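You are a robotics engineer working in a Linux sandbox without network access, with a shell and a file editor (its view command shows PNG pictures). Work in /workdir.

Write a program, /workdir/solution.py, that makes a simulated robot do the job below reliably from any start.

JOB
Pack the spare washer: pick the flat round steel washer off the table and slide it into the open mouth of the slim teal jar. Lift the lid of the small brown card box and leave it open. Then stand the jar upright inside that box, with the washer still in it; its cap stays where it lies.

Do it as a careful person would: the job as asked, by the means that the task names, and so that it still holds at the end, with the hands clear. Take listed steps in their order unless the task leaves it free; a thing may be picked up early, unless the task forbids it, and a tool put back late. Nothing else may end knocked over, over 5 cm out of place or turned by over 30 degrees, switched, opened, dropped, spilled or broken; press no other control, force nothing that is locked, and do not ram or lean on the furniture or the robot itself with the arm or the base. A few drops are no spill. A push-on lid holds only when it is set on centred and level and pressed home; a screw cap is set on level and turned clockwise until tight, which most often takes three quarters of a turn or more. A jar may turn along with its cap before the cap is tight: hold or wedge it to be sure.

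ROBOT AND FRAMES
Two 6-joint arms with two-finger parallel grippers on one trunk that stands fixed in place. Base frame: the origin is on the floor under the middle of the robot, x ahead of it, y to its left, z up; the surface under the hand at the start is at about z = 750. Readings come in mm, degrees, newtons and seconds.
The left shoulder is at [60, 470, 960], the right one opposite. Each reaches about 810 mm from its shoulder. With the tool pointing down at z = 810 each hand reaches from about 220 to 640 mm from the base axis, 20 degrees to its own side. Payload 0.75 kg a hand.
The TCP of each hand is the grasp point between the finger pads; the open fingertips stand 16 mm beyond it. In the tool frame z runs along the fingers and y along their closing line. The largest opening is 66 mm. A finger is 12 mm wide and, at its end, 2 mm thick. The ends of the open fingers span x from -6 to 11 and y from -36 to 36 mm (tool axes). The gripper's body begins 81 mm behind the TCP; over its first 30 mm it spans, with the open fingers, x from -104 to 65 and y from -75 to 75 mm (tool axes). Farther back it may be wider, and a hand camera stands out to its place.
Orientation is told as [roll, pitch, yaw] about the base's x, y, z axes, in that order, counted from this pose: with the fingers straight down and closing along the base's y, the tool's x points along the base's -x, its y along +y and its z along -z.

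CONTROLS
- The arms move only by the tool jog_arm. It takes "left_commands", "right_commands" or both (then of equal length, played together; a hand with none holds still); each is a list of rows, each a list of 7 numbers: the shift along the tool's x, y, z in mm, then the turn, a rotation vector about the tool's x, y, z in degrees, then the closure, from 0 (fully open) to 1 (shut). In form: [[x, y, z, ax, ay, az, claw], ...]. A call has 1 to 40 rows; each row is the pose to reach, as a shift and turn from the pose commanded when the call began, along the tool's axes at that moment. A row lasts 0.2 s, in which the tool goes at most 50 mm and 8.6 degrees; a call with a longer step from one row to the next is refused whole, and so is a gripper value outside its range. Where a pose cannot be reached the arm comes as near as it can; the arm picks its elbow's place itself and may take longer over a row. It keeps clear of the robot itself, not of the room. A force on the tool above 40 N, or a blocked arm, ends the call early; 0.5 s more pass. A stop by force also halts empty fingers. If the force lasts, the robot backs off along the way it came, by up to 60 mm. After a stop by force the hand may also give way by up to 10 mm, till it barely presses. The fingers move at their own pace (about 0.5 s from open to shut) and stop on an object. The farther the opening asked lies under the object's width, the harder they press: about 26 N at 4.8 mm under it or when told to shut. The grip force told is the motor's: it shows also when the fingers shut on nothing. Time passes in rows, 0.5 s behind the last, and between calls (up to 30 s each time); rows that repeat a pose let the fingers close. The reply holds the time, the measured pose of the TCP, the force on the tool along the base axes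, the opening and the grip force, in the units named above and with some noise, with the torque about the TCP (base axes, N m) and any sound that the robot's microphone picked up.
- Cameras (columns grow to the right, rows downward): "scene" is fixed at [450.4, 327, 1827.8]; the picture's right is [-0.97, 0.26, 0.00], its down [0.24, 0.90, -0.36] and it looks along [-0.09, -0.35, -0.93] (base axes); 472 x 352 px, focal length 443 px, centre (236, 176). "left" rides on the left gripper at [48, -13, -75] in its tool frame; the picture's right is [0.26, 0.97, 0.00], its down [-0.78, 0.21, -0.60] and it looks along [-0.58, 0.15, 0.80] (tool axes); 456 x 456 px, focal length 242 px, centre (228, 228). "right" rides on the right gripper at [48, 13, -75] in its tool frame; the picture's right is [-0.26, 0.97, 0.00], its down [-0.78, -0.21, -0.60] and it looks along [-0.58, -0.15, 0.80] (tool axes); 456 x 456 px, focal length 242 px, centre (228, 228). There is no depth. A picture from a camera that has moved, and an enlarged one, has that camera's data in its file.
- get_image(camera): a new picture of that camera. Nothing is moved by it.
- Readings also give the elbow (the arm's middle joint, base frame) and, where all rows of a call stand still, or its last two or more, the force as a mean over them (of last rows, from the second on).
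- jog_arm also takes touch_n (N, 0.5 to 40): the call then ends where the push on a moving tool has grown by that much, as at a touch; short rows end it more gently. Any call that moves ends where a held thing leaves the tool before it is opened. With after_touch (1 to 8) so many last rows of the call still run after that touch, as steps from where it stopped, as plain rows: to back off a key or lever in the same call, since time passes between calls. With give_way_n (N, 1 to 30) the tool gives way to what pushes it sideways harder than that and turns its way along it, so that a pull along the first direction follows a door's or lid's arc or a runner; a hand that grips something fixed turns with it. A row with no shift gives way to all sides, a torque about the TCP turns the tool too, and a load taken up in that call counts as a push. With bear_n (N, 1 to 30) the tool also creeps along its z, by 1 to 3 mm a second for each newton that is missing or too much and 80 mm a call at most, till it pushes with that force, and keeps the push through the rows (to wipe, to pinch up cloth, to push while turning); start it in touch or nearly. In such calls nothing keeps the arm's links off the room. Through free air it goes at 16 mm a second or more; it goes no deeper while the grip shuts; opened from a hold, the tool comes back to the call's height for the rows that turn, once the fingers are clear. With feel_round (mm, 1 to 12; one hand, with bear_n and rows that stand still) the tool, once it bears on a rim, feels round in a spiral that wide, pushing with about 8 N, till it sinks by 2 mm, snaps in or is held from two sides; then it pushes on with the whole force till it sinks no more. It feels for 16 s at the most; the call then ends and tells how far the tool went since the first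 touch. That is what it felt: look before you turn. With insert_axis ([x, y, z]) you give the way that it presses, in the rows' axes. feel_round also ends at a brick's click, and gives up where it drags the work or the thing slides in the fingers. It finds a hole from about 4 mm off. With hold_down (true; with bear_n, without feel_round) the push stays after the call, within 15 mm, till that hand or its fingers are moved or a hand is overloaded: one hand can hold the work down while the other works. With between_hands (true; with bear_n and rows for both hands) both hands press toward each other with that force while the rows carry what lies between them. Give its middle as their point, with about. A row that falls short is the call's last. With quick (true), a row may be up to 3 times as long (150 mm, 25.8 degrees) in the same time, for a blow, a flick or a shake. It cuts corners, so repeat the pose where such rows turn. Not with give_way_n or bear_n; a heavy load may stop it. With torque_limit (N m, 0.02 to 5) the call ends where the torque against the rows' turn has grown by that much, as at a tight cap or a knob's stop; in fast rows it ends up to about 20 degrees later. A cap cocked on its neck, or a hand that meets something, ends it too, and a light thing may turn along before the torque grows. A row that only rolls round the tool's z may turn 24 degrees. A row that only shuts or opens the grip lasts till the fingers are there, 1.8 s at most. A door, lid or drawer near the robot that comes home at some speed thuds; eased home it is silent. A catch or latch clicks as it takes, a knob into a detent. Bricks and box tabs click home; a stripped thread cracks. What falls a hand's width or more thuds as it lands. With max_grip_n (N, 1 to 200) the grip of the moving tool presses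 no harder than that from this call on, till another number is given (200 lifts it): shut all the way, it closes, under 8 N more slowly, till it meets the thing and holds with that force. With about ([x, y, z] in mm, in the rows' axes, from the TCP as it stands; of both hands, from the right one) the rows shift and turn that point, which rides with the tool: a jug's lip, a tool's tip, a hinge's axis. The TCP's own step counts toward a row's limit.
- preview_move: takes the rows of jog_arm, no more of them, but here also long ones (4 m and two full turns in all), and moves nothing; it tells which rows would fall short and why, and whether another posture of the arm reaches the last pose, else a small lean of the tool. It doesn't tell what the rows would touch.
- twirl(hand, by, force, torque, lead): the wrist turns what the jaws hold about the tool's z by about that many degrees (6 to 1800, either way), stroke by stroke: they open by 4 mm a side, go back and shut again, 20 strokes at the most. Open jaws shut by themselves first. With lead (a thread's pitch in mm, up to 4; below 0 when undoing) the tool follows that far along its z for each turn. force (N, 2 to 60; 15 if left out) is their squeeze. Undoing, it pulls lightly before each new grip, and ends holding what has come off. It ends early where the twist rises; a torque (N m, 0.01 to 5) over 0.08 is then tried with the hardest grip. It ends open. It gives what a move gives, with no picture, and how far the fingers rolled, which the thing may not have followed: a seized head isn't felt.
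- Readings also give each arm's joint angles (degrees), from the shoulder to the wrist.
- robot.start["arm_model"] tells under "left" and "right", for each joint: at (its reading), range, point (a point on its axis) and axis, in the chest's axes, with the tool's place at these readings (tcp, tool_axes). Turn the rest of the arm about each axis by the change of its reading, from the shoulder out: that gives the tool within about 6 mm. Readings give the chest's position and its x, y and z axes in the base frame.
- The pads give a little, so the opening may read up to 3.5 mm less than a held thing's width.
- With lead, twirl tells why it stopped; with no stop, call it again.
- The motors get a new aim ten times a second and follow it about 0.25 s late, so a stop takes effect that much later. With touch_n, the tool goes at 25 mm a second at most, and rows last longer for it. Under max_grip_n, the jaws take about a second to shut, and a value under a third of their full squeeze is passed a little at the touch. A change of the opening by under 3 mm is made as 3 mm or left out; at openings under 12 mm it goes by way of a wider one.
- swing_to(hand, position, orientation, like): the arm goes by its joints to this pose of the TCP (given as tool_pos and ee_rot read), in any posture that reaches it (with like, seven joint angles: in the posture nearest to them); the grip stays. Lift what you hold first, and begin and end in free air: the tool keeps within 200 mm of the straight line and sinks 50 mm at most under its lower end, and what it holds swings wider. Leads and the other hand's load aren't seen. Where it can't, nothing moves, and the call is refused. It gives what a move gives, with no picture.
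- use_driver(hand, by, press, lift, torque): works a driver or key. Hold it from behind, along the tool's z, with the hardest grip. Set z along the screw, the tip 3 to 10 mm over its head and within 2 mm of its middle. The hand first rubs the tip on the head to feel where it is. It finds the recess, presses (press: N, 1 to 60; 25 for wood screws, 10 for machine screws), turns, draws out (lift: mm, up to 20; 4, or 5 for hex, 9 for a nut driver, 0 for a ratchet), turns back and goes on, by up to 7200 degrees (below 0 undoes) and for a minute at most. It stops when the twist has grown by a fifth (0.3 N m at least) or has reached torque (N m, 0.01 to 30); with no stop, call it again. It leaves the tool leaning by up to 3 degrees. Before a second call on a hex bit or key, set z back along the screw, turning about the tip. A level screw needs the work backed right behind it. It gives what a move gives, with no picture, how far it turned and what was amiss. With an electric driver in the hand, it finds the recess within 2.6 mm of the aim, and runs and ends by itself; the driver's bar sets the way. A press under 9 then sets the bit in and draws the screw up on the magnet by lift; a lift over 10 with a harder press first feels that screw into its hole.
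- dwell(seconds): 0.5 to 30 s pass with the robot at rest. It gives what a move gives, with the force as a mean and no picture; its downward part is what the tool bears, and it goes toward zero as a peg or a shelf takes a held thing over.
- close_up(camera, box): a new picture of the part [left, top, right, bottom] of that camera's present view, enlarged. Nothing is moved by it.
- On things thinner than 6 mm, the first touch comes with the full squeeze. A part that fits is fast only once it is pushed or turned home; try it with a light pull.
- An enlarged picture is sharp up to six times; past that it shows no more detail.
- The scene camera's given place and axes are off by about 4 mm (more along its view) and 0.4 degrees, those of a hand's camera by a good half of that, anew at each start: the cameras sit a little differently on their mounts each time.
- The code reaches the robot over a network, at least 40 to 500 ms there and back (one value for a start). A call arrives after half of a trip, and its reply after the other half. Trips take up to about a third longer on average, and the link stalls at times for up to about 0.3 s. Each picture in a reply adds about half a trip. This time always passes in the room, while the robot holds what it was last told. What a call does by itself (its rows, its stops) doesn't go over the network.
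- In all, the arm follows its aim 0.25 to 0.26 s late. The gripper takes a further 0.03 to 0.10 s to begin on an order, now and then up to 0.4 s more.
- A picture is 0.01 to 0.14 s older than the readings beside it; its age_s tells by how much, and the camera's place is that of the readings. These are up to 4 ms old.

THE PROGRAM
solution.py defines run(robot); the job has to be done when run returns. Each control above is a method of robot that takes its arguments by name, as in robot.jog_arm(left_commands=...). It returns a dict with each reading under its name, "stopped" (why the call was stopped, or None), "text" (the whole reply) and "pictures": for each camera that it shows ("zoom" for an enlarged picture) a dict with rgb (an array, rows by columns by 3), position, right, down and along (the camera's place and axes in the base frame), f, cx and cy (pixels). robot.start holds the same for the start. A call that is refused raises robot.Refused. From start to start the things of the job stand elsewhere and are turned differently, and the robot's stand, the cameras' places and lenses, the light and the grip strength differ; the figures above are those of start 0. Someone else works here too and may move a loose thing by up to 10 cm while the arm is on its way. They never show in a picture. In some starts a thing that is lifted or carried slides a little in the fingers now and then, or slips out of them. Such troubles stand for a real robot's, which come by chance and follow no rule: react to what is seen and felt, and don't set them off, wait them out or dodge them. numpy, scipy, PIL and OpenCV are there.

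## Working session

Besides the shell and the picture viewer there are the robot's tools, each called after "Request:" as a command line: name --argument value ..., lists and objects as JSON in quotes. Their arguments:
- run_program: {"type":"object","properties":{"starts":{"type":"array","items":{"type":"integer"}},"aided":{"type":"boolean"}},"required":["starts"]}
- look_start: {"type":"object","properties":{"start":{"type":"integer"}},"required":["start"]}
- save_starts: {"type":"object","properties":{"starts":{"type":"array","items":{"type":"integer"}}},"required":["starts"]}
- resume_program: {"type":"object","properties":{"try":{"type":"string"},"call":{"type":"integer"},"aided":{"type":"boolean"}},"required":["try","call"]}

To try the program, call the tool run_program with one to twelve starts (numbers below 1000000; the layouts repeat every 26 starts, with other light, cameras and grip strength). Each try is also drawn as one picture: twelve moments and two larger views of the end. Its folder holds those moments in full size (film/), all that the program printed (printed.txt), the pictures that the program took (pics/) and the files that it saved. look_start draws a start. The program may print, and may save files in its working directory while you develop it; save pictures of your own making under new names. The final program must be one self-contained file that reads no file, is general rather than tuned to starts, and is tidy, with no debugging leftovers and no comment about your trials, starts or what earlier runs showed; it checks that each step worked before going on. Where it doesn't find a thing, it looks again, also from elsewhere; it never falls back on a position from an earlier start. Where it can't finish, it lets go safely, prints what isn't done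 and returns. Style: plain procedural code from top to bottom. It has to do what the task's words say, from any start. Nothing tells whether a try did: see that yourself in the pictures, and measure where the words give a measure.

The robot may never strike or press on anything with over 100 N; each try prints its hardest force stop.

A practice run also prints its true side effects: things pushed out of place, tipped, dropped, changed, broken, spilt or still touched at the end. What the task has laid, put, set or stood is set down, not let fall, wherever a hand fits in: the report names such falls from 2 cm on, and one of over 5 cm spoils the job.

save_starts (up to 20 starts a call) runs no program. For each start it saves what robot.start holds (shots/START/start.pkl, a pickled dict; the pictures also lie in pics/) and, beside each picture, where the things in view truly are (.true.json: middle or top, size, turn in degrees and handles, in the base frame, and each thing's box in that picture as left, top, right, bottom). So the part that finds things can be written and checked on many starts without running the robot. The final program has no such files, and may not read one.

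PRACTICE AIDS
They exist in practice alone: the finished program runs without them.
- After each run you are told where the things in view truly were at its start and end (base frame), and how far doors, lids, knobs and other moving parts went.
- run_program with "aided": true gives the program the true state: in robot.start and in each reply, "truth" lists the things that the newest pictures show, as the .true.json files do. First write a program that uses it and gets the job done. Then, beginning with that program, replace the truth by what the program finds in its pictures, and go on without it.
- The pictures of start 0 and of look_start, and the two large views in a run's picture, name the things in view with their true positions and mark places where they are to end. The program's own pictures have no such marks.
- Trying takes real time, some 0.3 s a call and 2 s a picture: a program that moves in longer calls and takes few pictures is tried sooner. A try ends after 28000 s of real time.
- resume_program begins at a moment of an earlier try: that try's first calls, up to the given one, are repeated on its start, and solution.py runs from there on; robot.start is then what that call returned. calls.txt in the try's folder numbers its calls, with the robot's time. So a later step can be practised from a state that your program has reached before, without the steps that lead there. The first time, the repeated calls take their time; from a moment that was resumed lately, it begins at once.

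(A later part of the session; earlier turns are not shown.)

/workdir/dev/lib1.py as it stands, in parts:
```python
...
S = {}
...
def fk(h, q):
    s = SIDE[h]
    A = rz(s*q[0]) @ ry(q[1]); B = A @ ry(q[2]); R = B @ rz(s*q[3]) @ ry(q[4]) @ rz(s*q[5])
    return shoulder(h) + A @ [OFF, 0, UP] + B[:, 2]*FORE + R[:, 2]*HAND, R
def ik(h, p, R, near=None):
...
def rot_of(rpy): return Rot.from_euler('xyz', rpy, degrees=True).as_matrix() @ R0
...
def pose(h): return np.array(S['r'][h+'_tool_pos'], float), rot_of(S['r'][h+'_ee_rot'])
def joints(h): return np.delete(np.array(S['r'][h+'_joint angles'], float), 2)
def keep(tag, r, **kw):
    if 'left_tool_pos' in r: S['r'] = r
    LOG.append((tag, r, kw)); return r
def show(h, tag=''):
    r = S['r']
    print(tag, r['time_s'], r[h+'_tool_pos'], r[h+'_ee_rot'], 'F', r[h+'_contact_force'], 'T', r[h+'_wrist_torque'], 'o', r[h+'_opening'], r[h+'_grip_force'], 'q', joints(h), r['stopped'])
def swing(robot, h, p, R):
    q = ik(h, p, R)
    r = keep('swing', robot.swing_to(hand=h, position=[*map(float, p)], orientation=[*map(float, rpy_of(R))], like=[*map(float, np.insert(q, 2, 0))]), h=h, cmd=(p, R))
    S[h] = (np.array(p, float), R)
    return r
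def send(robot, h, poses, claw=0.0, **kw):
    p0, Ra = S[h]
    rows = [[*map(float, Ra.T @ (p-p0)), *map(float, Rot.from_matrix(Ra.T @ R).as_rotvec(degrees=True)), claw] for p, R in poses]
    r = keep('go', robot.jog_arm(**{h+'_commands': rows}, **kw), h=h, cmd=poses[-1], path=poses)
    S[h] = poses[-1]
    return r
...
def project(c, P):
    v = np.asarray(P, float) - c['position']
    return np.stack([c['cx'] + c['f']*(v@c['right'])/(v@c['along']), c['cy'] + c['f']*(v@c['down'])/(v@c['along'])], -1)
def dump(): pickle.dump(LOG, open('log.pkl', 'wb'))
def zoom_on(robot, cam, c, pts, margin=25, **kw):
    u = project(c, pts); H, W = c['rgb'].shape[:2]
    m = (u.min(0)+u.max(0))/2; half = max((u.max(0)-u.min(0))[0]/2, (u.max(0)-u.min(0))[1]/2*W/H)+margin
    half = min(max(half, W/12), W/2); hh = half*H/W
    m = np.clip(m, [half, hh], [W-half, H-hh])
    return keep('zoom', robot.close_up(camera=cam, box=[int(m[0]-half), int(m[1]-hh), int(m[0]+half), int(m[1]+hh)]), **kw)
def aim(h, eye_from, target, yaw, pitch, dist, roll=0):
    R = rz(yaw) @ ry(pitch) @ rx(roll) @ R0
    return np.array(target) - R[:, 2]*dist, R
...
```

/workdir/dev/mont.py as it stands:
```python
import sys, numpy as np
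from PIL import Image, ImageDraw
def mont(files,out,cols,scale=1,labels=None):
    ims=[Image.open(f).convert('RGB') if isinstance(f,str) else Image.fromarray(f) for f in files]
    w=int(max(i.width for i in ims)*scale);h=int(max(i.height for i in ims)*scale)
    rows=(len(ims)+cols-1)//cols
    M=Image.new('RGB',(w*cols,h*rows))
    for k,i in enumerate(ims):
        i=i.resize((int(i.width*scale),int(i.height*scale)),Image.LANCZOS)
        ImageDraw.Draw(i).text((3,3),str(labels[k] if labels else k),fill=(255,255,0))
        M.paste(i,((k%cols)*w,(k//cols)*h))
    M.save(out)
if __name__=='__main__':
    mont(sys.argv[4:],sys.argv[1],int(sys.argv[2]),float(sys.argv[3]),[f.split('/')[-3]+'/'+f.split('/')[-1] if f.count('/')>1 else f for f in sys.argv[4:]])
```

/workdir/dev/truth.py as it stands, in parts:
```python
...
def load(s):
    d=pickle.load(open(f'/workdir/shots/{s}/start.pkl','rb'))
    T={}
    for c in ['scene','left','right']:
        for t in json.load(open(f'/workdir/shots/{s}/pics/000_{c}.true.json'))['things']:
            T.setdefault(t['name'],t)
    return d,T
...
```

View /workdir/dev/m1.png

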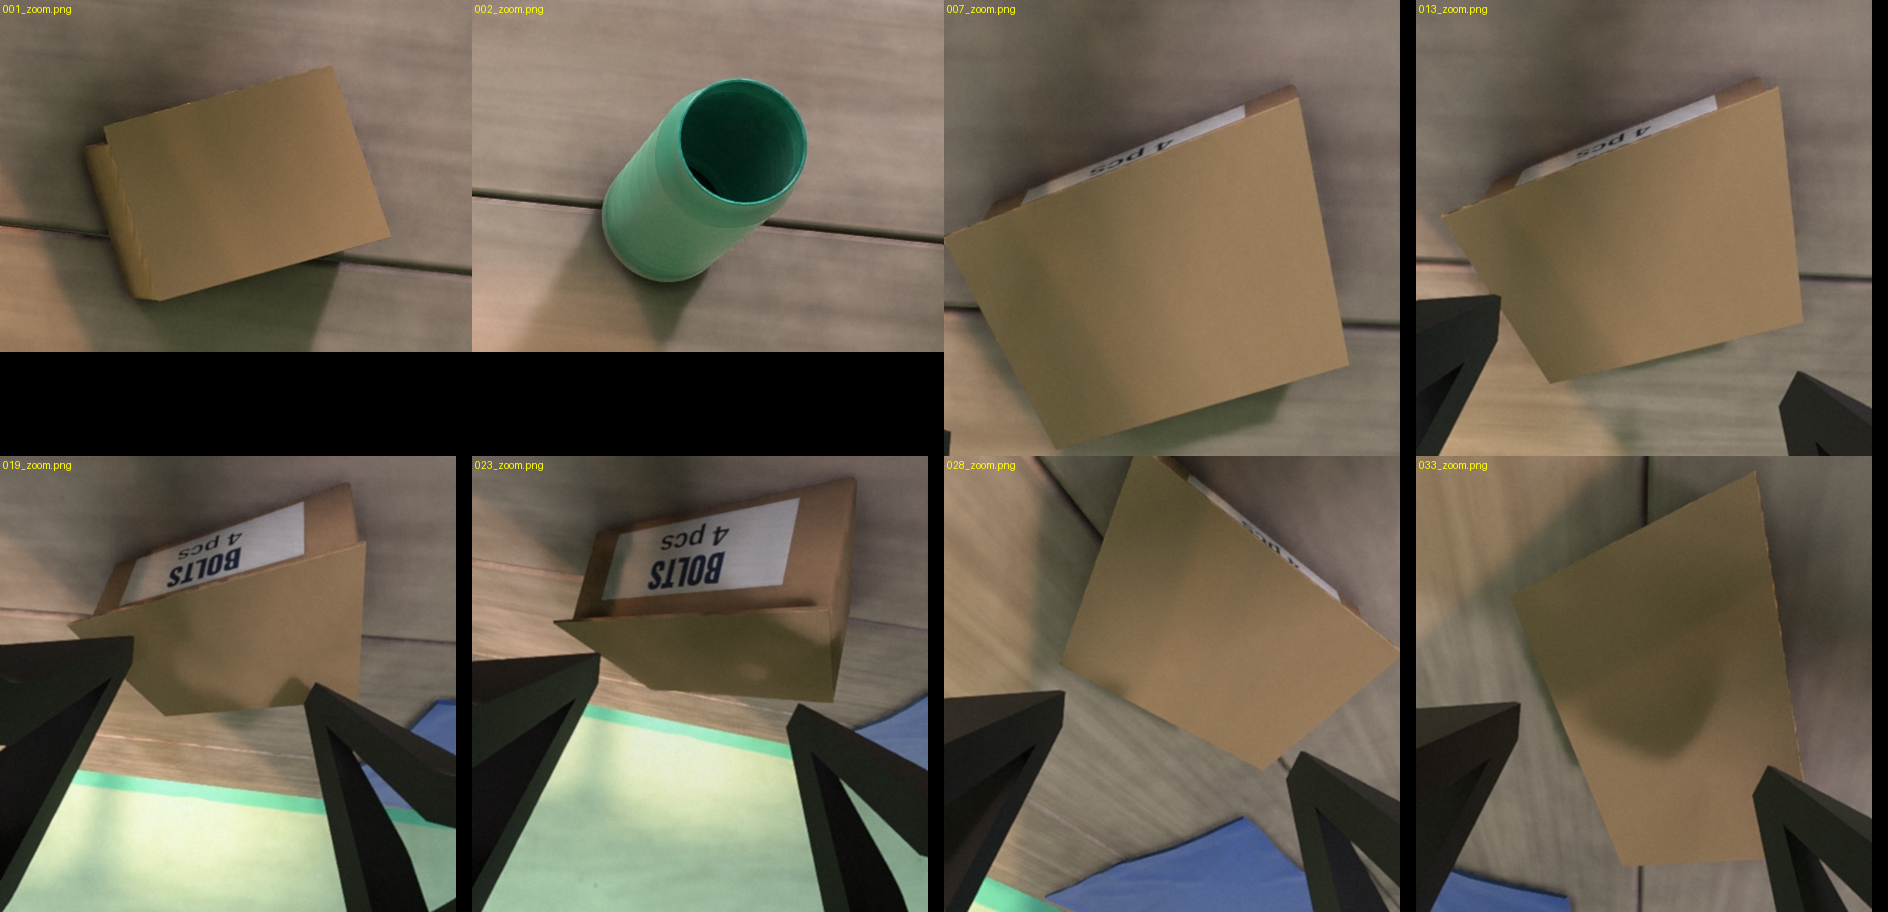

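```bash
cd /workdir; cat > dev/ef.py <<'E'
import sys, pickle, cv2, numpy as np
sys.path.insert(0,'/workdir/dev')
from lib1 import *
from scipy.ndimage import map_coordinates, gaussian_filter
from scipy.optimize import least_squares
from mont import mont
def camM(c): return np.array([c['right'],c['down'],c['along']])
def feat(rgb):
    a=np.log(gaussian_filter(rgb.astype(np.float32),(0.8,0.8,0))+8)
    return np.stack([a.mean(2)*0.5,(a[...,0]-a[...,1])*2,(a[...,1]-a[...,2])*2],-1)
def moved(c,x,piv):
    R=Rot.from_rotvec(x[3:6],degrees=True).as_matrix()
    d=dict(c); d['position']=piv+R@(c['position']-piv)+x[:3]
    for k in('right','down','along'): d[k]=R@c[k]
    return d
def box_edges(c0,v,eye,D=44,W=56):
    u=np.array([v[1],-v[0],0]); v=np.array([v[0],v[1],0]); z=np.array([0,0,1.])
    P=lambda a,b,h:c0+u*a+v*b+z*h
    E=[]
    e=eye-c0; eu,ev=e@u,e@v
    E.append((P(-W,D,50 if ev>D else 51.5),P(W,D,50 if ev>D else 51.5)))
    if ev>-36: E.append((P(-W,-36,51.5),P(W,-36,51.5)))
    else: E.append((P(-W,-36,0),P(W,-36,0)))
    for s in(-1,1):
        if eu*s<W: E.append((P(s*W,-36,51.5),P(s*W,D,51.5)))
        else: E.append((P(s*W,-36,0),P(s*W,36,0)))
        if (eu*s>W)!=(ev<-36): E.append((P(s*W,-36,0),P(s*W,-36,50)))
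    if (ev-36)/e[2]>10/50:
        E.append((P(-W,36,0),P(W,36,0)))
    pts=[];tan=[]
    for a,b in E:
        n=int(np.linalg.norm(b-a)/3)
        for t in np.linspace(.05,.95,n): pts.append(a+(b-a)*t); tan.append((b-a)/np.linalg.norm(b-a))
    return np.array(pts),np.array(tan)
def search(F,u,n,w):
    s=np.arange(-w-1,w+1.01,0.5)
    g=u[:,None]+n[:,None]*s[None,:,None]
    prof=np.stack([map_coordinates(F[...,k],[g[...,1]-.5,g[...,0]-.5],order=1,mode='nearest') for k in range(3)],-1)
    d=np.linalg.norm(prof[:,4:]-prof[:,:-4],axis=-1); s=s[2:-2]
    k=np.clip(d.argmax(1),1,len(s)-2); i=np.arange(len(u))
    a,b,c=d[i,k-1],d[i,k],d[i,k+1]
    off=s[k]+np.clip(0.25*(a-c)/np.minimum(a-2*b+c,-1e-9),-.5,.5)
    return off,b
def fit_cam(c,c0,v,piv,x0=None,draw=None,**kw):
    F=feat(c['rgb']); x=np.zeros(6) if x0 is None else x0.copy(); H,W=F.shape[:2]
    dark=cv2.dilate((c['rgb'].astype(int).sum(2)<150).astype(np.uint8),np.ones((9,9)))
    for w in(40,25,15,8,4,3):
        cc=moved(c,x,piv); P,Tn=box_edges(c0,v,cc['position'],**kw)
        u=project(cc,P); t=project(cc,P+Tn)-u; t/=np.linalg.norm(t,axis=1)[:,None]; n=np.stack([-t[:,1],t[:,0]],1)
        off,st=search(F,u,n,w); q=u+n*off[:,None]
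        ok=(q>3).all(1)&(q<[W-3,H-3]).all(1)&(u>3).all(1)&(u<[W-3,H-3]).all(1)
        qi=np.clip(q.astype(int),0,[W-1,H-1]); ok&=dark[qi[:,1],qi[:,0]]==0
        f=lambda x:np.r_[((project(moved(c,x,piv),P[ok])-q[ok])*n[ok]).sum(1),x[:3]/30,x[3:]/6]
        x=least_squares(f,x,loss='cauchy',f_scale=max(w/8,.5)).x
    r=f(x)[:-6]
    if draw is not None:
        im=c['rgb'].copy()
        for p in project(moved(c,x,piv),P): cv2.circle(im,(int(p[0]),int(p[1])),1,(255,0,0),-1)
        for p in project(c,P): cv2.circle(im,(int(p[0]),int(p[1])),1,(0,0,255),-1)
        draw.append(im)
    return x,np.median(abs(r)),(abs(r)<1).mean()
if __name__=='__main__':
  for run in sys.argv[1:]:
    L=pickle.load(open(run+'/log.pkl','rb'))
    T={t['name']:t for t in L[0][1]['truth']}
    l=T['bolt box lid']; ax=np.array(l['axis']); v=np.array([-ax[1],ax[0],0]); v/=np.linalg.norm(v)
    c0=(np.array(l['pivot'])+36*v+np.array(l['centre'])-4*v+np.array(l['handles'][0])-41*v)/3; c0[2]=750
    ims=[]; print(run)
    for tag,r,kw in L:
        if tag=='zoom' and 'state' in kw:
            st=kw['state']; c=r['pictures']['zoom']; piv=np.array(st['left_tool_pos'])
            x,m,fr=fit_cam(c,c0,v,piv,draw=ims)
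            Rt=rot_of(st['left_ee_rot'])
            print(np.delete(st['left_joint angles'],2),'dp',x[:3],'dw',x[3:],'tool dp',Rt.T@x[:3],'dw',Rt.T@x[3:],round(m,2),round(fr,2))
    mont(ims,'/workdir/dev/m_%s.png'%run.split('_')[-1],4,0.75)
E
python3 dev/ef.py runs/005_start3 runs/005_start2 runs/005_start16
```

```text
runs/005_start3
[15.7 13.2 87.   0.2 65.2 -0.3] dp [ 0.5 -1.2  2.3] dw [1.6 1.9 2.8] tool dp [-1.4 -1.  -2.1] dw [-1.7  2.3 -2.4] 0.2 0.94
[15.9 23.3 90.9  0.1 51.   0.1] dp [-0.3 -1.2  1.6] dw [1.4 1.9 2.4] tool dp [-0.5 -1.2 -1.5] dw [-1.4  2.2 -2.1] 0.25 0.96
[ 15.9  23.4 107.8   0.9  19.3  -1. ] dp [-1.2 -3.2  0.2] dw [0.3 2.6 1.8] tool dp [ 0.1 -3.4 -0.2] dw [-0.5  2.5 -1.8] 0.25 0.81
[ 16.   18.8 127.9   1.4 -16.7  -1. ] dp [ 1.1 -4.4  5.5] dw [-3.   7.5  0.4] tool dp [-5.7 -4.  -1.8] dw [ 2.8  6.4 -4. ] 0.28 0.83
[  22.4   31.    81.7  165.6  -60.1 -117. ] dp [-16.7 -19.    3.4] dw [  4.6 -15.5   1.9] tool dp [22.8 -6.2 -9.6] dw [  4.3 -15.4  -3.2] 0.41 0.69
[ 17.4  26.4  96.9 175.4 -38.1 -86.3] dp [ -4.6  13.  -13.7] dw [ -4.5 -22.4  -8.5] tool dp [-10.5  12.2  10.9] dw [23.2  0.4  7.6] 0.37 0.59
[ 18.6  24.7  79.2 175.5 -67.6 -86.6] dp [  2.2 -16.    1.6] dw [ 2.8 -2.   2.3] tool dp [14.6 -6.9 -1.5] dw [ 1.  -3.5 -1.8] 0.59 0.58
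[  18.8   24.5   90.1  175.4  -51.6 -175.3] dp [ -3.5 -13.5  15.5] dw [ 0.2 -5.7  1.6] tool dp [ -4.3 -13.1 -15.7] dw [-2.1 -5.4 -1.4] 0.43 0.72
[  18.8   24.4   90.1  175.4  -51.6 -175.3] dp [13.2 -6.2  5.2] dw [-0.1 -2.2  2.2] tool dp [-15.3  -2.   -1.6] dw [-1.  -2.  -2.1] 0.26 0.91
[  21.3   46.7   56.1  160.   -77.5 -175.5] dp [-24.6 -36.5 -13. ] dw [ 23.1 -40.3  10.2] tool dp [  9.8 -44.8  -2.1] dw [-36.2 -24.2 -19. ] 0.2 0.88
[  21.8   45.7   57.9  159.2  -76.2 -175.3] dp [13.8 -8.4  2.3] dw [ 0.9 -3.2  2. ] tool dp [-16.   -1.7  -2.7] dw [-2.1 -1.8 -2.7] 0.13 1.0
[  22.9   17.5   78.8  175.4  -68.3 -171.9] dp [-21.7 -53.4 -24. ] dw [ 11.9 -10.9   3.4] tool dp [ 12.3 -58.3  19. ] dw [-14.8  -7.2   0.3] 1.23 0.43
runs/005_start2
[18.8  7.7 94.4 -0.2 63.1 -0.1] dp [-4.1  0.7  4.6] dw [ 2.  -1.9 -2.7] tool dp [ 2.8 -0.7 -5.4] dw [-1.7 -1.2  3.2] 0.19 0.99
[18.9 18.3 98.7  0.1 48.5  0. ] dp [-1.7  1.3  4.9] dw [ 1.4 -1.2 -3.2] tool dp [ 0.8  0.7 -5.2] dw [-0.9 -0.7  3.6] 0.16 1.0
[ 18.9  19.2 114.4  -0.5  17.    0.4] dp [-4.5 -0.3  4.9] dw [ 1.7 -1.5 -3.4] tool dp [ 1.2 -1.7 -6.3] dw [-0.2 -0.9  3.9] 0.12 1.0
[ 18.9  15.5 134.2   0.7 -19.6  -0.6] dp [-7.5 -2.7  4.1] dw [ 2.  -1.6 -2.9] tool dp [ 0.9 -5.  -7.4] dw [ 0.7 -0.9  3.7] 0.14 1.0
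[  25.8   25.8   90.6  165.   -56.3 -115.2] dp [-8.9  1.3  4.5] dw [ 2.  -0.7 -3.3] tool dp [ 5.5  5.7 -6.1] dw [-0.4 -1.6  3.5] 0.25 0.93
[ 20.5  21.9 104.3 175.3 -35.1 -85.8] dp [-9.6 -0.9  2.7] dw [ 2.2 -0.5 -3.3] tool dp [ 3.9  7.4 -5.6] dw [-0.1 -1.   3.8] 0.27 0.97
[ 21.8  18.9  87.5 175.5 -64.7 -86.5] dp [-8.6  0.2  3.6] dw [ 2.1 -0.2 -2.9] tool dp [ 2.4  7.5 -5. ] dw [-0.3 -1.5  3.2] 0.19 0.98
[  21.7   19.7   97.8  175.5  -48.6 -175.4] dp [-6.4  0.6  3.8] dw [ 2.9 -0.  -3. ] tool dp [ 5.1 -1.3 -5.3] dw [-2.   0.8  3.6] 0.26 0.98
[  21.7   19.7   97.8  175.4  -48.6 -175.4] dp [-6.1  0.5  3.8] dw [ 3.  0. -3.] tool dp [ 4.8 -1.4 -5.2] dw [-2.   0.8  3.7] 0.26 0.96
[  24.2   43.7   62.9  158.   -75.7 -175.2] dp [-3.4  0.3  6.3] dw [ 2.3  1.1 -2.6] tool dp [ 3.4  1.1 -6.3] dw [-1.7  0.9  3.1] 0.11 1.0
[  24.6   43.1   64.1  157.6  -74.7 -175.4] dp [-3.7 -0.   6.4] dw [ 2.5  1.  -2.6] tool dp [ 3.5  0.8 -6.5] dw [-1.9  0.9  3.1] 0.12 1.0
[  26.2   13.2   85.3  175.4  -66.3 -171.7] dp [-4.2  1.6  3.1] dw [ 2.7  0.3 -2.7] tool dp [ 3.5  0.3 -4.2] dw [-1.6  1.   3.3] 0.13 1.0
runs/005_start16
[ 15.9   3.5 100.2   0.1  61.9  -0.1] dp [-5.2 -1.6  3.4] dw [-2.2 -1.3 -1. ] tool dp [ 3.6 -3.  -4.4] dw [ 2.  -1.9  0.5] 0.17 0.96
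[ 15.8  14.4 104.7   0.1  46.2  -0.2] dp [-4.8 -2.1  3.4] dw [-1.3 -1.3  0. ] tool dp [ 3.  -3.4 -4.3] dw [ 0.9 -1.6 -0.2] 0.26 0.89
[ 15.9  15.7 120.2   0.6  14.5  -0.8] dp [-6.   3.9  4.3] dw [-1.1 -1.9  0.4] tool dp [ 3.8  2.1 -7.1] dw [ 0.3 -2.2 -0.6] 0.14 0.93
[ 15.9  12.9 139.1  -0.4 -21.9   0.3] dp [ 29.6 -14.5  17. ] dw [12.1 22.3  5.4] tool dp [-33.9  -5.7  13.9] dw [-7.7 24.8  0.7] 1.54 0.35
[  23.4   22.    97.   164.5  -54.  -114.1] dp [10.6 -4.3  3.4] dw [ 1.9 18.   7.3] tool dp [-7.  -9.5 -1.7] dw [-13.2  13.8  -4.1] 0.24 0.71
[ 17.6  18.3 110.7 174.8 -31.9 -84.3] dp [-16.4   1.7   0.3] dw [-0.5  2.7 -0.1] tool dp [ 2.7 15.2 -5.7] dw [-2.5  1.2 -0.2] 0.19 0.89
[ 19.   14.3  94.9 175.  -61.7 -85.1] dp [-44.3  40.8 -23.5] dw [-13.3 -15.7  -3.4] tool dp [-25.5  57.1  16.3] dw [19.   8.7  0.6] 1.02 0.49
[  18.7   15.6  104.3  174.9  -46.  -175. ] dp [ 20.5 -46.6 -12.7] dw [35.  14.6 -2.3] tool dp [-29.1 -39.5  18.3] dw [-27.6  23.7  10.8] 1.71 0.39
[  18.8   15.6  104.2  174.9  -46.  -175. ] dp [ 33.3 -36.7 -31. ] dw [28.2 14.6 -1.8] tool dp [-33.6 -27.5  39.2] dw [-21.4  21.9   8.6] 1.63 0.35
[  22.    40.9   68.6  156.2  -73.2 -175.1] dp [-21.9   5.3   0.8] dw [-0.7  3.8  0.1] tool dp [22.2 -3.8 -1.6] dw [2.3 3.  1.2] 0.15 1.0
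[  22.6   40.2   69.8  155.8  -72.2 -175.4] dp [-22.5   7.2   1. ] dw [-1.8  3.2 -0.1] tool dp [23.5 -2.8 -1.5] dw [3.  1.9 1. ] 0.14 0.97
[  24.     8.1   92.   175.   -64.4 -170.6] dp [ 13.5 -10.9  -7.2] dw [ 1.9 -0.9 11.1] tool dp [-13.4  -7.1  11.1] dw [ -5.1   0.1 -10.1] 1.69 0.36
```

View /workdir/dev/m_start3.png

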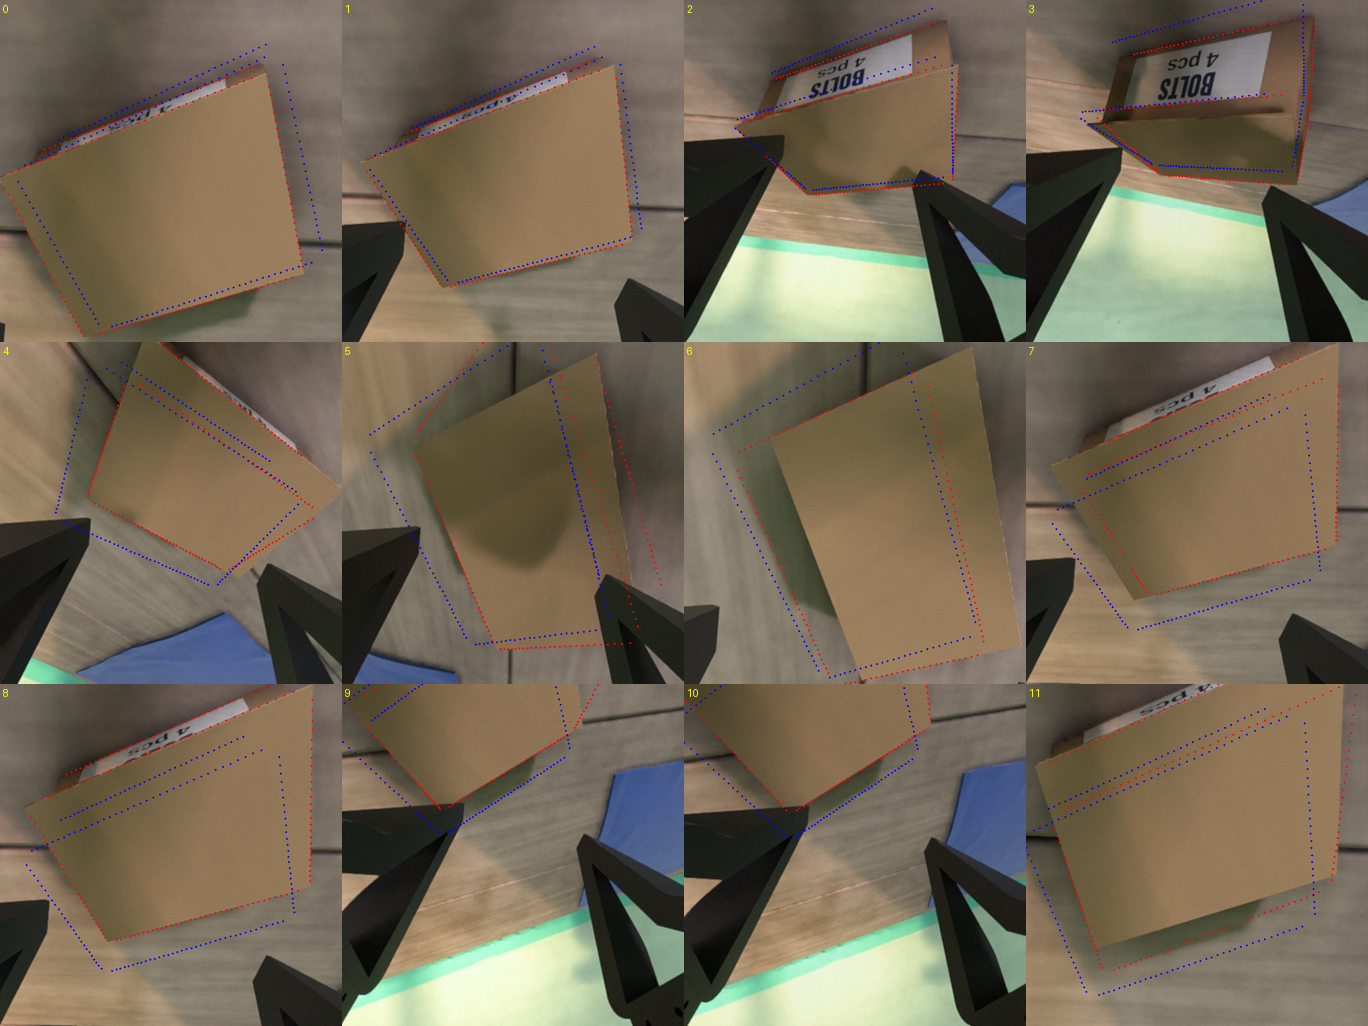

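```bash
cd /workdir; cat >> dev/lib1.py <<'E'
def goq(robot, h, q1, claw=0.0, step=40, hold=1, n=None, **kw):
    q0 = S[h+'q']; q1 = np.array(q1, float)
    if n is None:
        ps = [fk(h, q0+(q1-q0)*t) for t in np.linspace(0, 1, 11)]
        dl = max(np.linalg.norm(a[0]-b[0]) for a, b in zip(ps, ps[1:]))*10
        da = max(Rot.from_matrix(a[1].T @ b[1]).magnitude() for a, b in zip(ps, ps[1:]))*573
        n = int(max(1, np.ceil(dl/step), np.ceil(da/7.5)))
    S[h+'q'] = q1
    return send(robot, h, [fk(h, q0+(q1-q0)*k/n) for k in list(range(1, n+1))+[n]*hold], claw, **kw)
def home(robot, h):
    q = joints(h); swing(robot, h, *pose(h)); S[h+'q'] = ik(h, *S[h])
E
cat dev/lib1.py > solution.py; cat >> solution.py <<'E'
def run(robot):
    keep('start', robot.start)
    T = {t['name']: t for t in robot.start['truth']}
    j = np.array(T['teal ribbed jar']['centre'])
    h = 'right'
    home(robot, h); show(h)
    def lag(tag=''):
        qm = ik(h, *pose(h), near=joints(h))
        print(tag, 'lag', np.round(S[h+'q']-qm, 2).tolist(), 'q', np.round(qm, 2).tolist())
    lag()
    base = ik(h, np.array([500, -250, 900.]), rot_of([0, -10, 25]))
    goq(robot, h, base); lag()
    q = base.copy()
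    for n, d, m in [(10, 2, 5), (1, 0.15, 10), (10, -2, 6), (1, -0.15, 10), (20, 4, 1), (5, .5, 6)]:
        for k in range(m):
            q = q+d
            goq(robot, h, q, n=n); lag((n, d))
    az = np.degrees(np.arctan2(j[1]+470, j[0]-60))
    for pitch, dist, z in [(-35, 200, 830), (-35, 110, 900), (-30, 60, 935)]:
        p, R = aim(h, None, [j[0], j[1], z], az, pitch, dist)
        goq(robot, h, ik(h, p, R)); show(h)
        r = keep('img', robot.get_image(camera=h), state=S['r'])
        zoom_on(robot, h, r['pictures'][h], [j+[0, 0, 110], j+[0, 0, 30]], 25, state=S['r'])
        zoom_on(robot, h, r['pictures'][h], [j-[0, 0, 110], j-[0, 0, 50]], 25, state=S['r'])
    goq(robot, h, base)
    for c in (0, .33, .6, 1):
        goq(robot, h, base, claw=c, hold=4); show(h)
        r = keep('fing', robot.get_image(camera=h), state=S['r'])
    dump()
E
```

```text
(no output)
```

Request:
run_program --starts '[23]' --aided true

```text
start 23: the program ran to its end; ended at 90 s after 61 calls; force stops 0; side effects: none; picture: runs/006_start23/film.png
truly, at the start (base frame, mm): washer middle [519.0, -227.0, 751.0], turned 90.0 degrees; teal jar top [450.0, 0.0, 754.0], turned 55.0 degrees; bolt box lid middle [490.0, 193.0, 801.0], turned to -0.0 degrees (shut 0.0, open 130.0); teal ribbed jar middle [450.0, 0.0, 847.0], turned 55.0 degrees; spares box top [493.0, 196.0, 754.0], turned -40.0 degrees; bolt box middle [493.0, 196.0, 775.0], turned -40.0 degrees
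truly, at the end (base frame, mm): washer middle [519.0, -227.0, 751.0], turned 90.0 degrees; teal jar top [450.0, 0.0, 754.0], turned 55.0 degrees; bolt box lid middle [490.0, 193.0, 801.0], turned to -0.0 degrees (shut 0.0, open 130.0); teal ribbed jar middle [450.0, 0.0, 847.0], turned 55.0 degrees; spares box top [493.0, 196.0, 754.0], turned -40.0 degrees; teal ribbed jar cap middle [750.0, -100.0, 760.0], turned -90.0 degrees; bolt box middle [493.0, 196.0, 775.0], turned -40.0 degrees
truly, parts that move: bolt box lid turns from 0 (shut) to 130 (open) degrees: -0 at the start, -0 to -0 on the way, -0 at the end
 -0.39, 0.13] q [26.01, 26.64, 86.78, -1.12, 57.79, 0.91]
(1, -0.15) lag [0.04, -2.66, -0.37, -0.23, -0.32, 0.33] q [25.69, 26.24, 86.7, -1.06, 57.57, 0.56]
(1, -0.15) lag [-0.02, -2.64, -0.55, 0.02, -0.21, 0.34] q [25.6, 26.07, 86.72, -1.46, 57.31, 0.4]
(1, -0.15) lag [-0.01, -2.73, -0.39, -0.03, -0.22, 0.19] q [25.44, 26.01, 86.42, -1.57, 57.17, 0.4]
(1, -0.15) lag [0.12, -2.62, -0.47, -0.24, -0.2, 0.35] q [25.16, 25.74, 86.35, -1.5, 57.0, 0.09]
(1, -0.15) lag [-0.05, -2.62, -0.62, 0.04, -0.1, 0.12] q [25.19, 25.6, 86.35, -1.94, 56.75, 0.17]
(1, -0.15) lag [-0.11, -2.73, -0.51, -0.13, -0.34, 0.08] q [25.09, 25.56, 86.09, -1.91, 56.84, 0.06]
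(1, -0.15) lag [-0.13, -2.76, -0.47, 0.01, -0.39, -0.01] q [24.96, 25.44, 85.9, -2.21, 56.74, -0.0]
(1, -0.15) lag [-0.16, -2.47, -0.48, 0.03, -0.21, -0.05] q [24.84, 25.0, 85.76, -2.37, 56.41, -0.11]
(20, 4) lag [0.21, -0.28, -0.12, -0.07, 0.32, 0.14] q [28.48, 26.8, 89.4, 1.72, 59.88, 3.7]
(5, 0.5) lag [0.05, -0.29, -0.09, 0.22, 0.34, 0.17] q [29.13, 27.32, 89.87, 1.94, 60.36, 4.17]
(5, 0.5) lag [0.06, -0.18, -0.17, 0.13, 0.37, -0.05] q [29.62, 27.71, 90.45, 2.52, 60.82, 4.89]
(5, 0.5) lag [0.11, -0.09, -0.09, 0.01, 0.26, 0.37] q [30.07, 28.12, 90.87, 3.14, 61.44, 4.97]
(5, 0.5) lag [0.19, -0.38, 0.27, 0.03, -0.02, -0.07] q [30.49, 28.91, 91.01, 3.62, 62.22, 5.91]
(5, 0.5) lag [0.13, -0.21, 0.23, -0.13, 0.12, 0.16] q [31.05, 29.24, 91.54, 4.29, 62.57, 6.18]
(5, 0.5) lag [0.02, 0.1, -0.26, 0.06, 0.37, -0.01] q [31.66, 29.43, 92.54, 4.59, 62.83, 6.85]
 75.1 [377.2, -86.9, 971.1] [0.3, -32.4, 49.8] F [12.5, 13.5, 0.9] T [-0.25, 0.33, -0.07] o 66.0 0.0 q [ 50.4   9.8 100.8  -0.1  37.    0.6] None
 77.1 [406.0, -51.2, 982.2] [0.0, -34.1, 50.2] F [-11.9, -13.6, -2.3] T [0.19, -0.33, -0.01] o 66.0 0.0 q [50.5 16.6 89.5 -0.2 39.9  0.3] None
 78.9 [426.4, -26.0, 978.9] [0.0, -29.3, 50.1] F [-13.6, -16.3, -5.0] T [0.24, -0.34, 0.02] o 66.0 0.1 q [50.5 25.5 74.6 -0.2 50.7  0.5] None
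 83.5 [499.2, -248.2, 889.1] [0.0, -9.2, 25.2] F [7.3, 4.3, 0.6] T [0.03, -0.36, 0.05] o 66.0 0.0 q [26.9 25.9 87.2 -0.3 57.8  1.8] None
 85.7 [499.2, -248.0, 889.1] [0.2, -9.1, 25.2] F [6.8, 3.7, 1.1] T [0.05, -0.25, 0.03] o 44.0 0.0 q [26.9 25.9 87.2 -0.1 57.8  1.7] None
 87.6 [498.4, -249.3, 888.6] [-0.1, -8.7, 25.3] F [-3.4, -1.2, -0.6] T [0.19, -0.3, 0.0] o 26.0 0.0 q [26.9 25.9 87.2 -0.4 58.2  1.8] None
 89.7 [498.1, -248.9, 888.6] [0.1, -8.7, 25.2] F [-1.0, -0.6, -0.6] T [0.07, -0.38, -0.02] o 0.0 16.6 q [26.9 25.9 87.2 -0.2 58.2  1.7] None
```

```bash
cd /workdir; head -41 runs/006_start23/printed.txt | cut -c1-120; cd runs/006_start23/pics; python3 /workdir/dev/mont.py /workdir/dev/m1.png 4 1 $(ls *zoom.png *right.png | tail -n +2 | grep -v XX | head -13 | sed '9d')
```

```text
 0.8 [284.6, -59.0, 1127.2] [-1.1, 0.6, 0.0] F [2.8, 5.7, 9.2] T [-0.33, 0.19, 0.01] o 66.0 0.0 q [ 61.3  32.3  28.8   0
 lag [-0.01, 0.12, -0.94, 0.02, 0.37, -0.0] q [61.35, 32.07, 29.17, -0.0, 120.01, 61.34]
 lag [0.27, -2.37, -0.43, -0.12, -0.0, 0.22] q [26.42, 26.89, 87.71, -0.22, 58.2, 1.62]
(10, 2) lag [0.19, -0.4, 0.15, 0.14, 0.25, 0.41] q [28.5, 26.92, 89.13, 1.51, 59.95, 3.43]
(10, 2) lag [0.16, -0.1, 0.08, 0.19, 0.16, -0.06] q [30.52, 28.63, 91.19, 3.47, 62.04, 5.9]
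(10, 2) lag [-0.01, -0.3, 0.02, 0.08, 0.35, -0.11] q [32.69, 30.83, 93.25, 5.58, 63.85, 7.95]
(10, 2) lag [0.23, -0.13, -0.07, 0.33, 0.45, 0.25] q [34.46, 32.66, 95.34, 7.33, 65.75, 9.59]
(10, 2) lag [0.3, -0.12, 0.14, 0.04, 0.23, 0.31] q [36.38, 34.65, 97.14, 9.62, 67.97, 11.53]
(1, 0.15) lag [0.12, -0.15, 0.03, 0.17, 0.31, 0.29] q [36.72, 34.83, 97.4, 9.63, 68.04, 11.7]
(1, 0.15) lag [0.03, -0.16, 0.03, 0.36, 0.46, 0.23] q [36.96, 34.99, 97.55, 9.6, 68.04, 11.91]
(1, 0.15) lag [0.08, -0.05, -0.37, 0.01, 0.38, 0.26] q [37.05, 35.02, 98.1, 10.1, 68.27, 12.03]
(1, 0.15) lag [0.08, -0.07, -0.25, 0.14, 0.23, 0.19] q [37.2, 35.2, 98.13, 10.12, 68.57, 12.25]
(1, 0.15) lag [0.0, -0.1, -0.06, 0.3, 0.11, 0.13] q [37.43, 35.38, 98.09, 10.1, 68.84, 12.46]
(1, 0.15) lag [0.12, -0.11, -0.03, -0.05, 0.34, 0.27] q [37.47, 35.54, 98.21, 10.6, 68.76, 12.46]
(1, 0.15) lag [0.07, -0.34, -0.04, 0.07, 0.42, 0.14] q [37.66, 35.92, 98.36, 10.63, 68.83, 12.75]
(1, 0.15) lag [-0.01, -0.32, 0.14, 0.25, 0.37, 0.07] q [37.9, 36.05, 98.34, 10.6, 69.03, 12.97]
(1, 0.15) lag [0.07, -0.39, 0.08, 0.02, 0.21, 0.07] q [37.96, 36.27, 98.54, 10.99, 69.34, 13.12]
(1, 0.15) lag [0.08, -0.37, 0.15, 0.2, 0.15, 0.1] q [38.11, 36.4, 98.63, 10.96, 69.54, 13.24]
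(10, -2) lag [-0.3, -2.45, -0.44, -0.13, -0.4, -0.3] q [36.48, 36.48, 97.22, 9.28, 68.1, 11.64]
(10, -2) lag [-0.11, -2.45, -0.55, 0.03, -0.34, -0.18] q [34.29, 34.48, 95.32, 7.13, 66.04, 9.52]
(10, -2) lag [-0.2, -2.73, -0.29, -0.16, -0.4, -0.28] q [32.38, 32.76, 93.06, 5.32, 64.1, 7.62]
(10, -2) lag [-0.29, -2.58, -0.84, 0.08, -0.01, -0.36] q [30.47, 30.61, 91.62, 3.07, 61.7, 5.7]
(10, -2) lag [-0.26, -2.63, -0.89, -0.06, 0.1, -0.29] q [28.45, 28.66, 89.66, 1.22, 59.6, 3.63]
(10, -2) lag [-0.25, -2.91, -0.37, -0.27, -0.54, -0.38] q [26.43, 26.93, 87.14, -0.58, 58.23, 1.72]
(1, -0.15) lag [-0.13, -2.8, -0.51, -0.27, -0.24, 0.05] q [26.16, 26.68, 87.14, -0.72, 57.79, 1.14]
(1, -0.15) lag [-0.13, -2.91, -0.31, -0.02, -0.39, 0.13] q [26.01, 26.64, 86.78, -1.12, 57.79, 0.91]
(1, -0.15) lag [0.04, -2.66, -0.37, -0.23, -0.32, 0.33] q [25.69, 26.24, 86.7, -1.06, 57.57, 0.56]
(1, -0.15) lag [-0.02, -2.64, -0.55, 0.02, -0.21, 0.34] q [25.6, 26.07, 86.72, -1.46, 57.31, 0.4]
(1, -0.15) lag [-0.01, -2.73, -0.39, -0.03, -0.22, 0.19] q [25.44, 26.01, 86.42, -1.57, 57.17, 0.4]
(1, -0.15) lag [0.12, -2.62, -0.47, -0.24, -0.2, 0.35] q [25.16, 25.74, 86.35, -1.5, 57.0, 0.09]
(1, -0.15) lag [-0.05, -2.62, -0.62, 0.04, -0.1, 0.12] q [25.19, 25.6, 86.35, -1.94, 56.75, 0.17]
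(1, -0.15) lag [-0.11, -2.73, -0.51, -0.13, -0.34, 0.08] q [25.09, 25.56, 86.09, -1.91, 56.84, 0.06]
(1, -0.15) lag [-0.13, -2.76, -0.47, 0.01, -0.39, -0.01] q [24.96, 25.44, 85.9, -2.21, 56.74, -0.0]
(1, -0.15) lag [-0.16, -2.47, -0.48, 0.03, -0.21, -0.05] q [24.84, 25.0, 85.76, -2.37, 56.41, -0.11]
(20, 4) lag [0.21, -0.28, -0.12, -0.07, 0.32, 0.14] q [28.48, 26.8, 89.4, 1.72, 59.88, 3.7]
(5, 0.5) lag [0.05, -0.29, -0.09, 0.22, 0.34, 0.17] q [29.13, 27.32, 89.87, 1.94, 60.36, 4.17]
(5, 0.5) lag [0.06, -0.18, -0.17, 0.13, 0.37, -0.05] q [29.62, 27.71, 90.45, 2.52, 60.82, 4.89]
(5, 0.5) lag [0.11, -0.09, -0.09, 0.01, 0.26, 0.37] q [30.07, 28.12, 90.87, 3.14, 61.44, 4.97]
(5, 0.5) lag [0.19, -0.38, 0.27, 0.03, -0.02, -0.07] q [30.49, 28.91, 91.01, 3.62, 62.22, 5.91]
(5, 0.5) lag [0.13, -0.21, 0.23, -0.13, 0.12, 0.16] q [31.05, 29.24, 91.54, 4.29, 62.57, 6.18]
(5, 0.5) lag [0.02, 0.1, -0.26, 0.06, 0.37, -0.01] q [31.66, 29.43, 92.54, 4.59, 62.83, 6.85]
```

View /workdir/dev/m1.png

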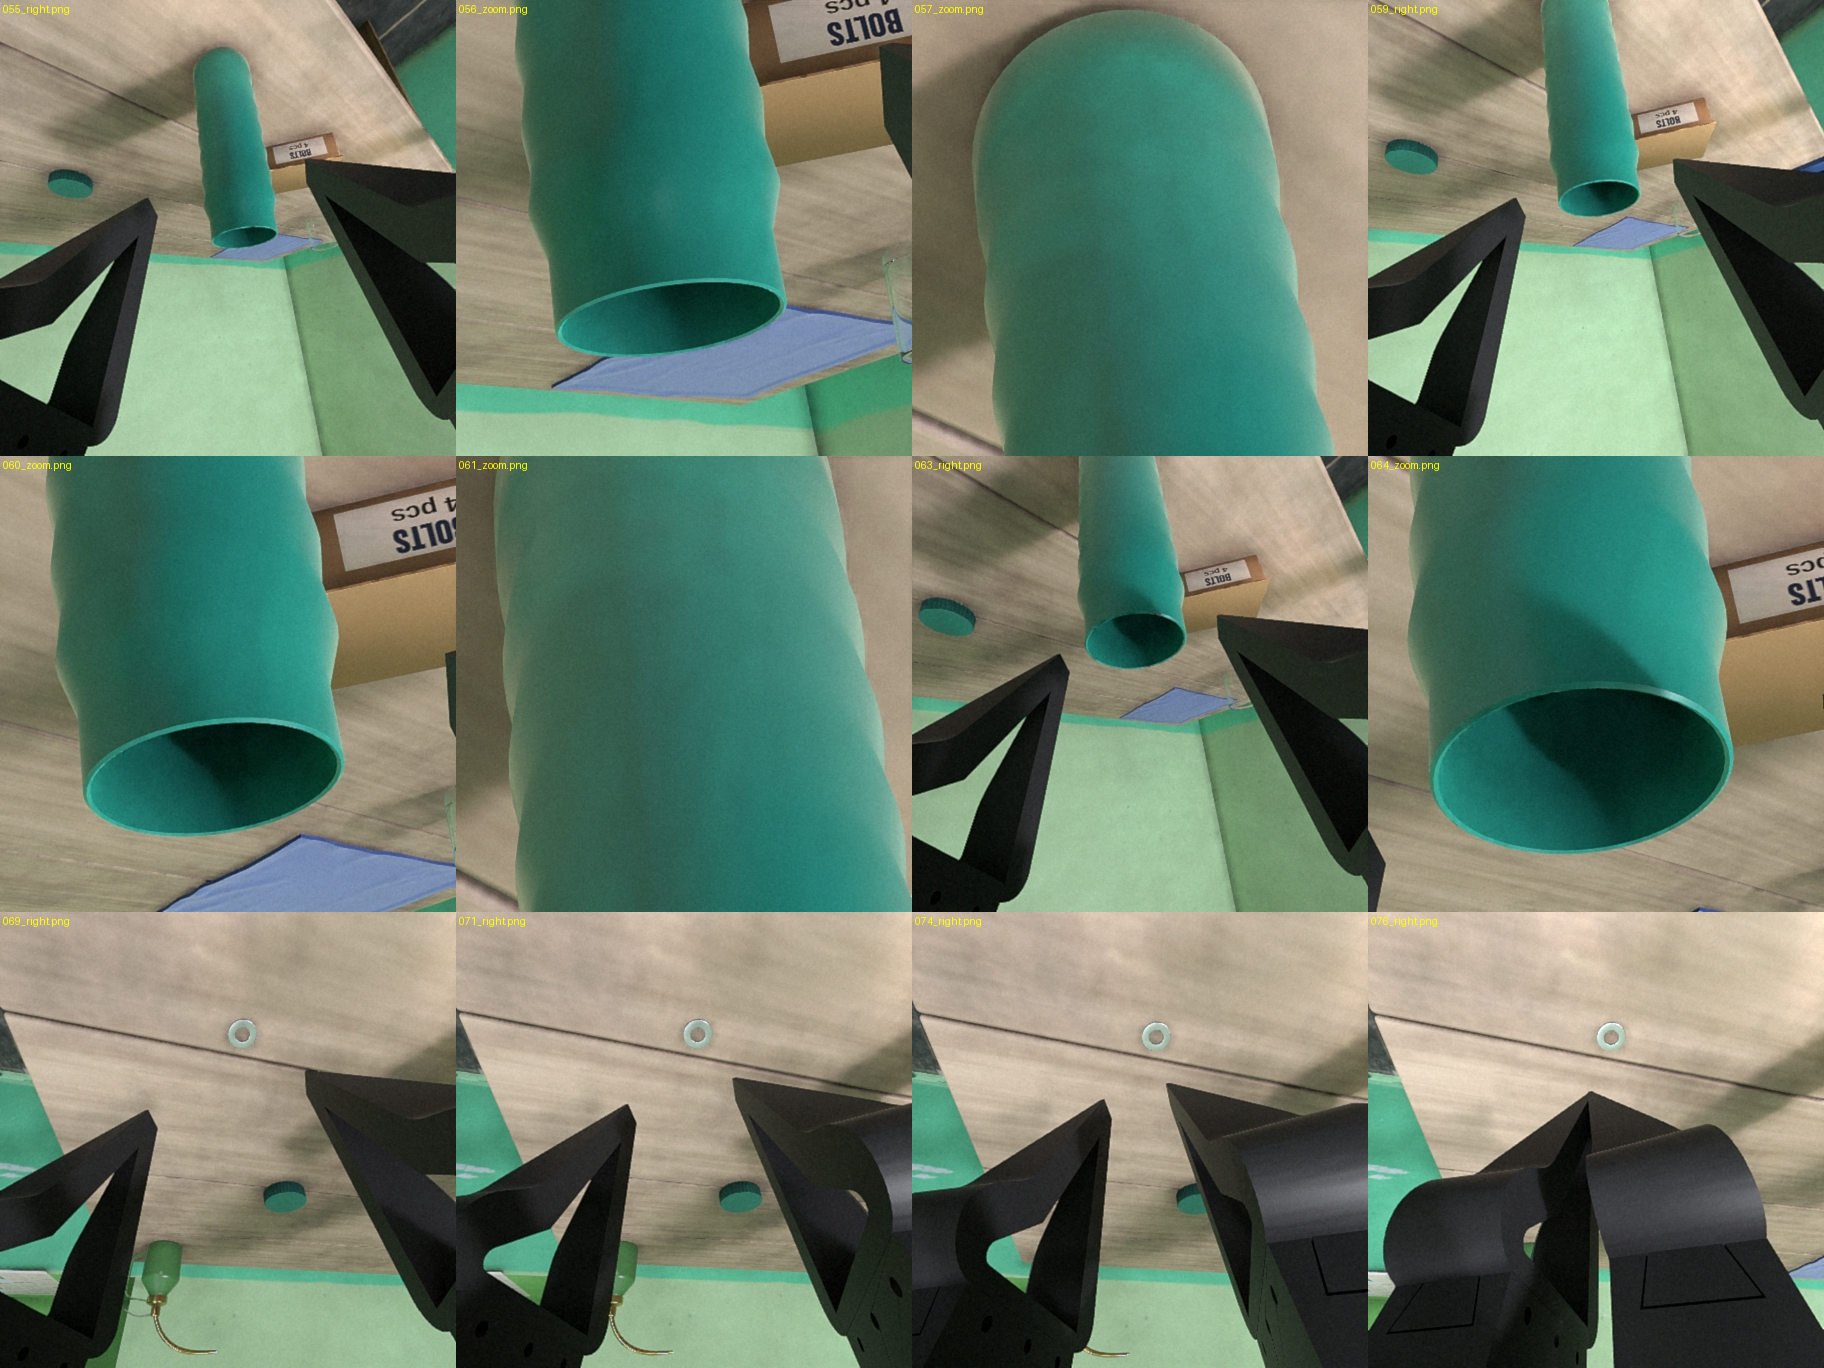

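```bash
cd /workdir; cat > dev/fing.py <<'E'
from ef import *
L=pickle.load(open('/workdir/runs/006_start23/log.pkl','rb'))
ims=[]
for tag,r,kw in L:
    if tag=='fing':
        st=kw['state']; c=dict(r['pictures']['right']); R=rot_of(st['right_ee_rot']); p=np.array(st['right_tool_pos'])
        c['position']=R.T@(c['position']-p)
        for k in('right','down','along'): c[k]=R.T@c[k]
        print(np.round(c['position'],2).tolist(),np.round(camM(c),4).tolist())
        o=st['right_opening']/2
        if o<20: continue
        for s in(-1,1):
            X,Z=np.meshgrid(np.arange(-45,45,.2),np.arange(-70,25,.2))
            u=project(c,np.stack([X,0*X+s*o,Z],-1)).astype(np.float32)-.5
            im=cv2.remap(c['rgb'],u[...,0],u[...,1],cv2.INTER_CUBIC)
            im=(255*(im/255)**.5).astype(np.uint8)
            for x in range(-40,45,10): cv2.line(im,(int((x+45)*5),0),(int((x+45)*5),475),(255,0,0) if x==0 else (120,120,255),1)
            for z in range(-60,25,10): cv2.line(im,(0,int((z+70)*5)),(450,int((z+70)*5)),(255,0,0) if z==0 else (120,120,255),1)
            ims.append(im)
mont(ims,'/workdir/dev/m1.png',4)
E
cd dev; python3 fing.py
```

```text
[48.3, 11.51, -75.09] [[-0.2561, 0.9666, 0.0004], [-0.7756, -0.2052, -0.597], [-0.577, -0.1533, 0.8023]]
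[48.51, 11.59, -74.98] [[-0.2565, 0.9665, 0.0008], [-0.7745, -0.205, -0.5983], [-0.5782, -0.1543, 0.8012]]
[48.55, 11.57, -75.43] [[-0.2566, 0.9665, 0.0002], [-0.7746, -0.2056, -0.5981], [-0.578, -0.1536, 0.8014]]
[48.54, 11.38, -75.19] [[-0.2554, 0.9669, 0.0004], [-0.775, -0.2044, -0.5979], [-0.5781, -0.153, 0.8015]]
```

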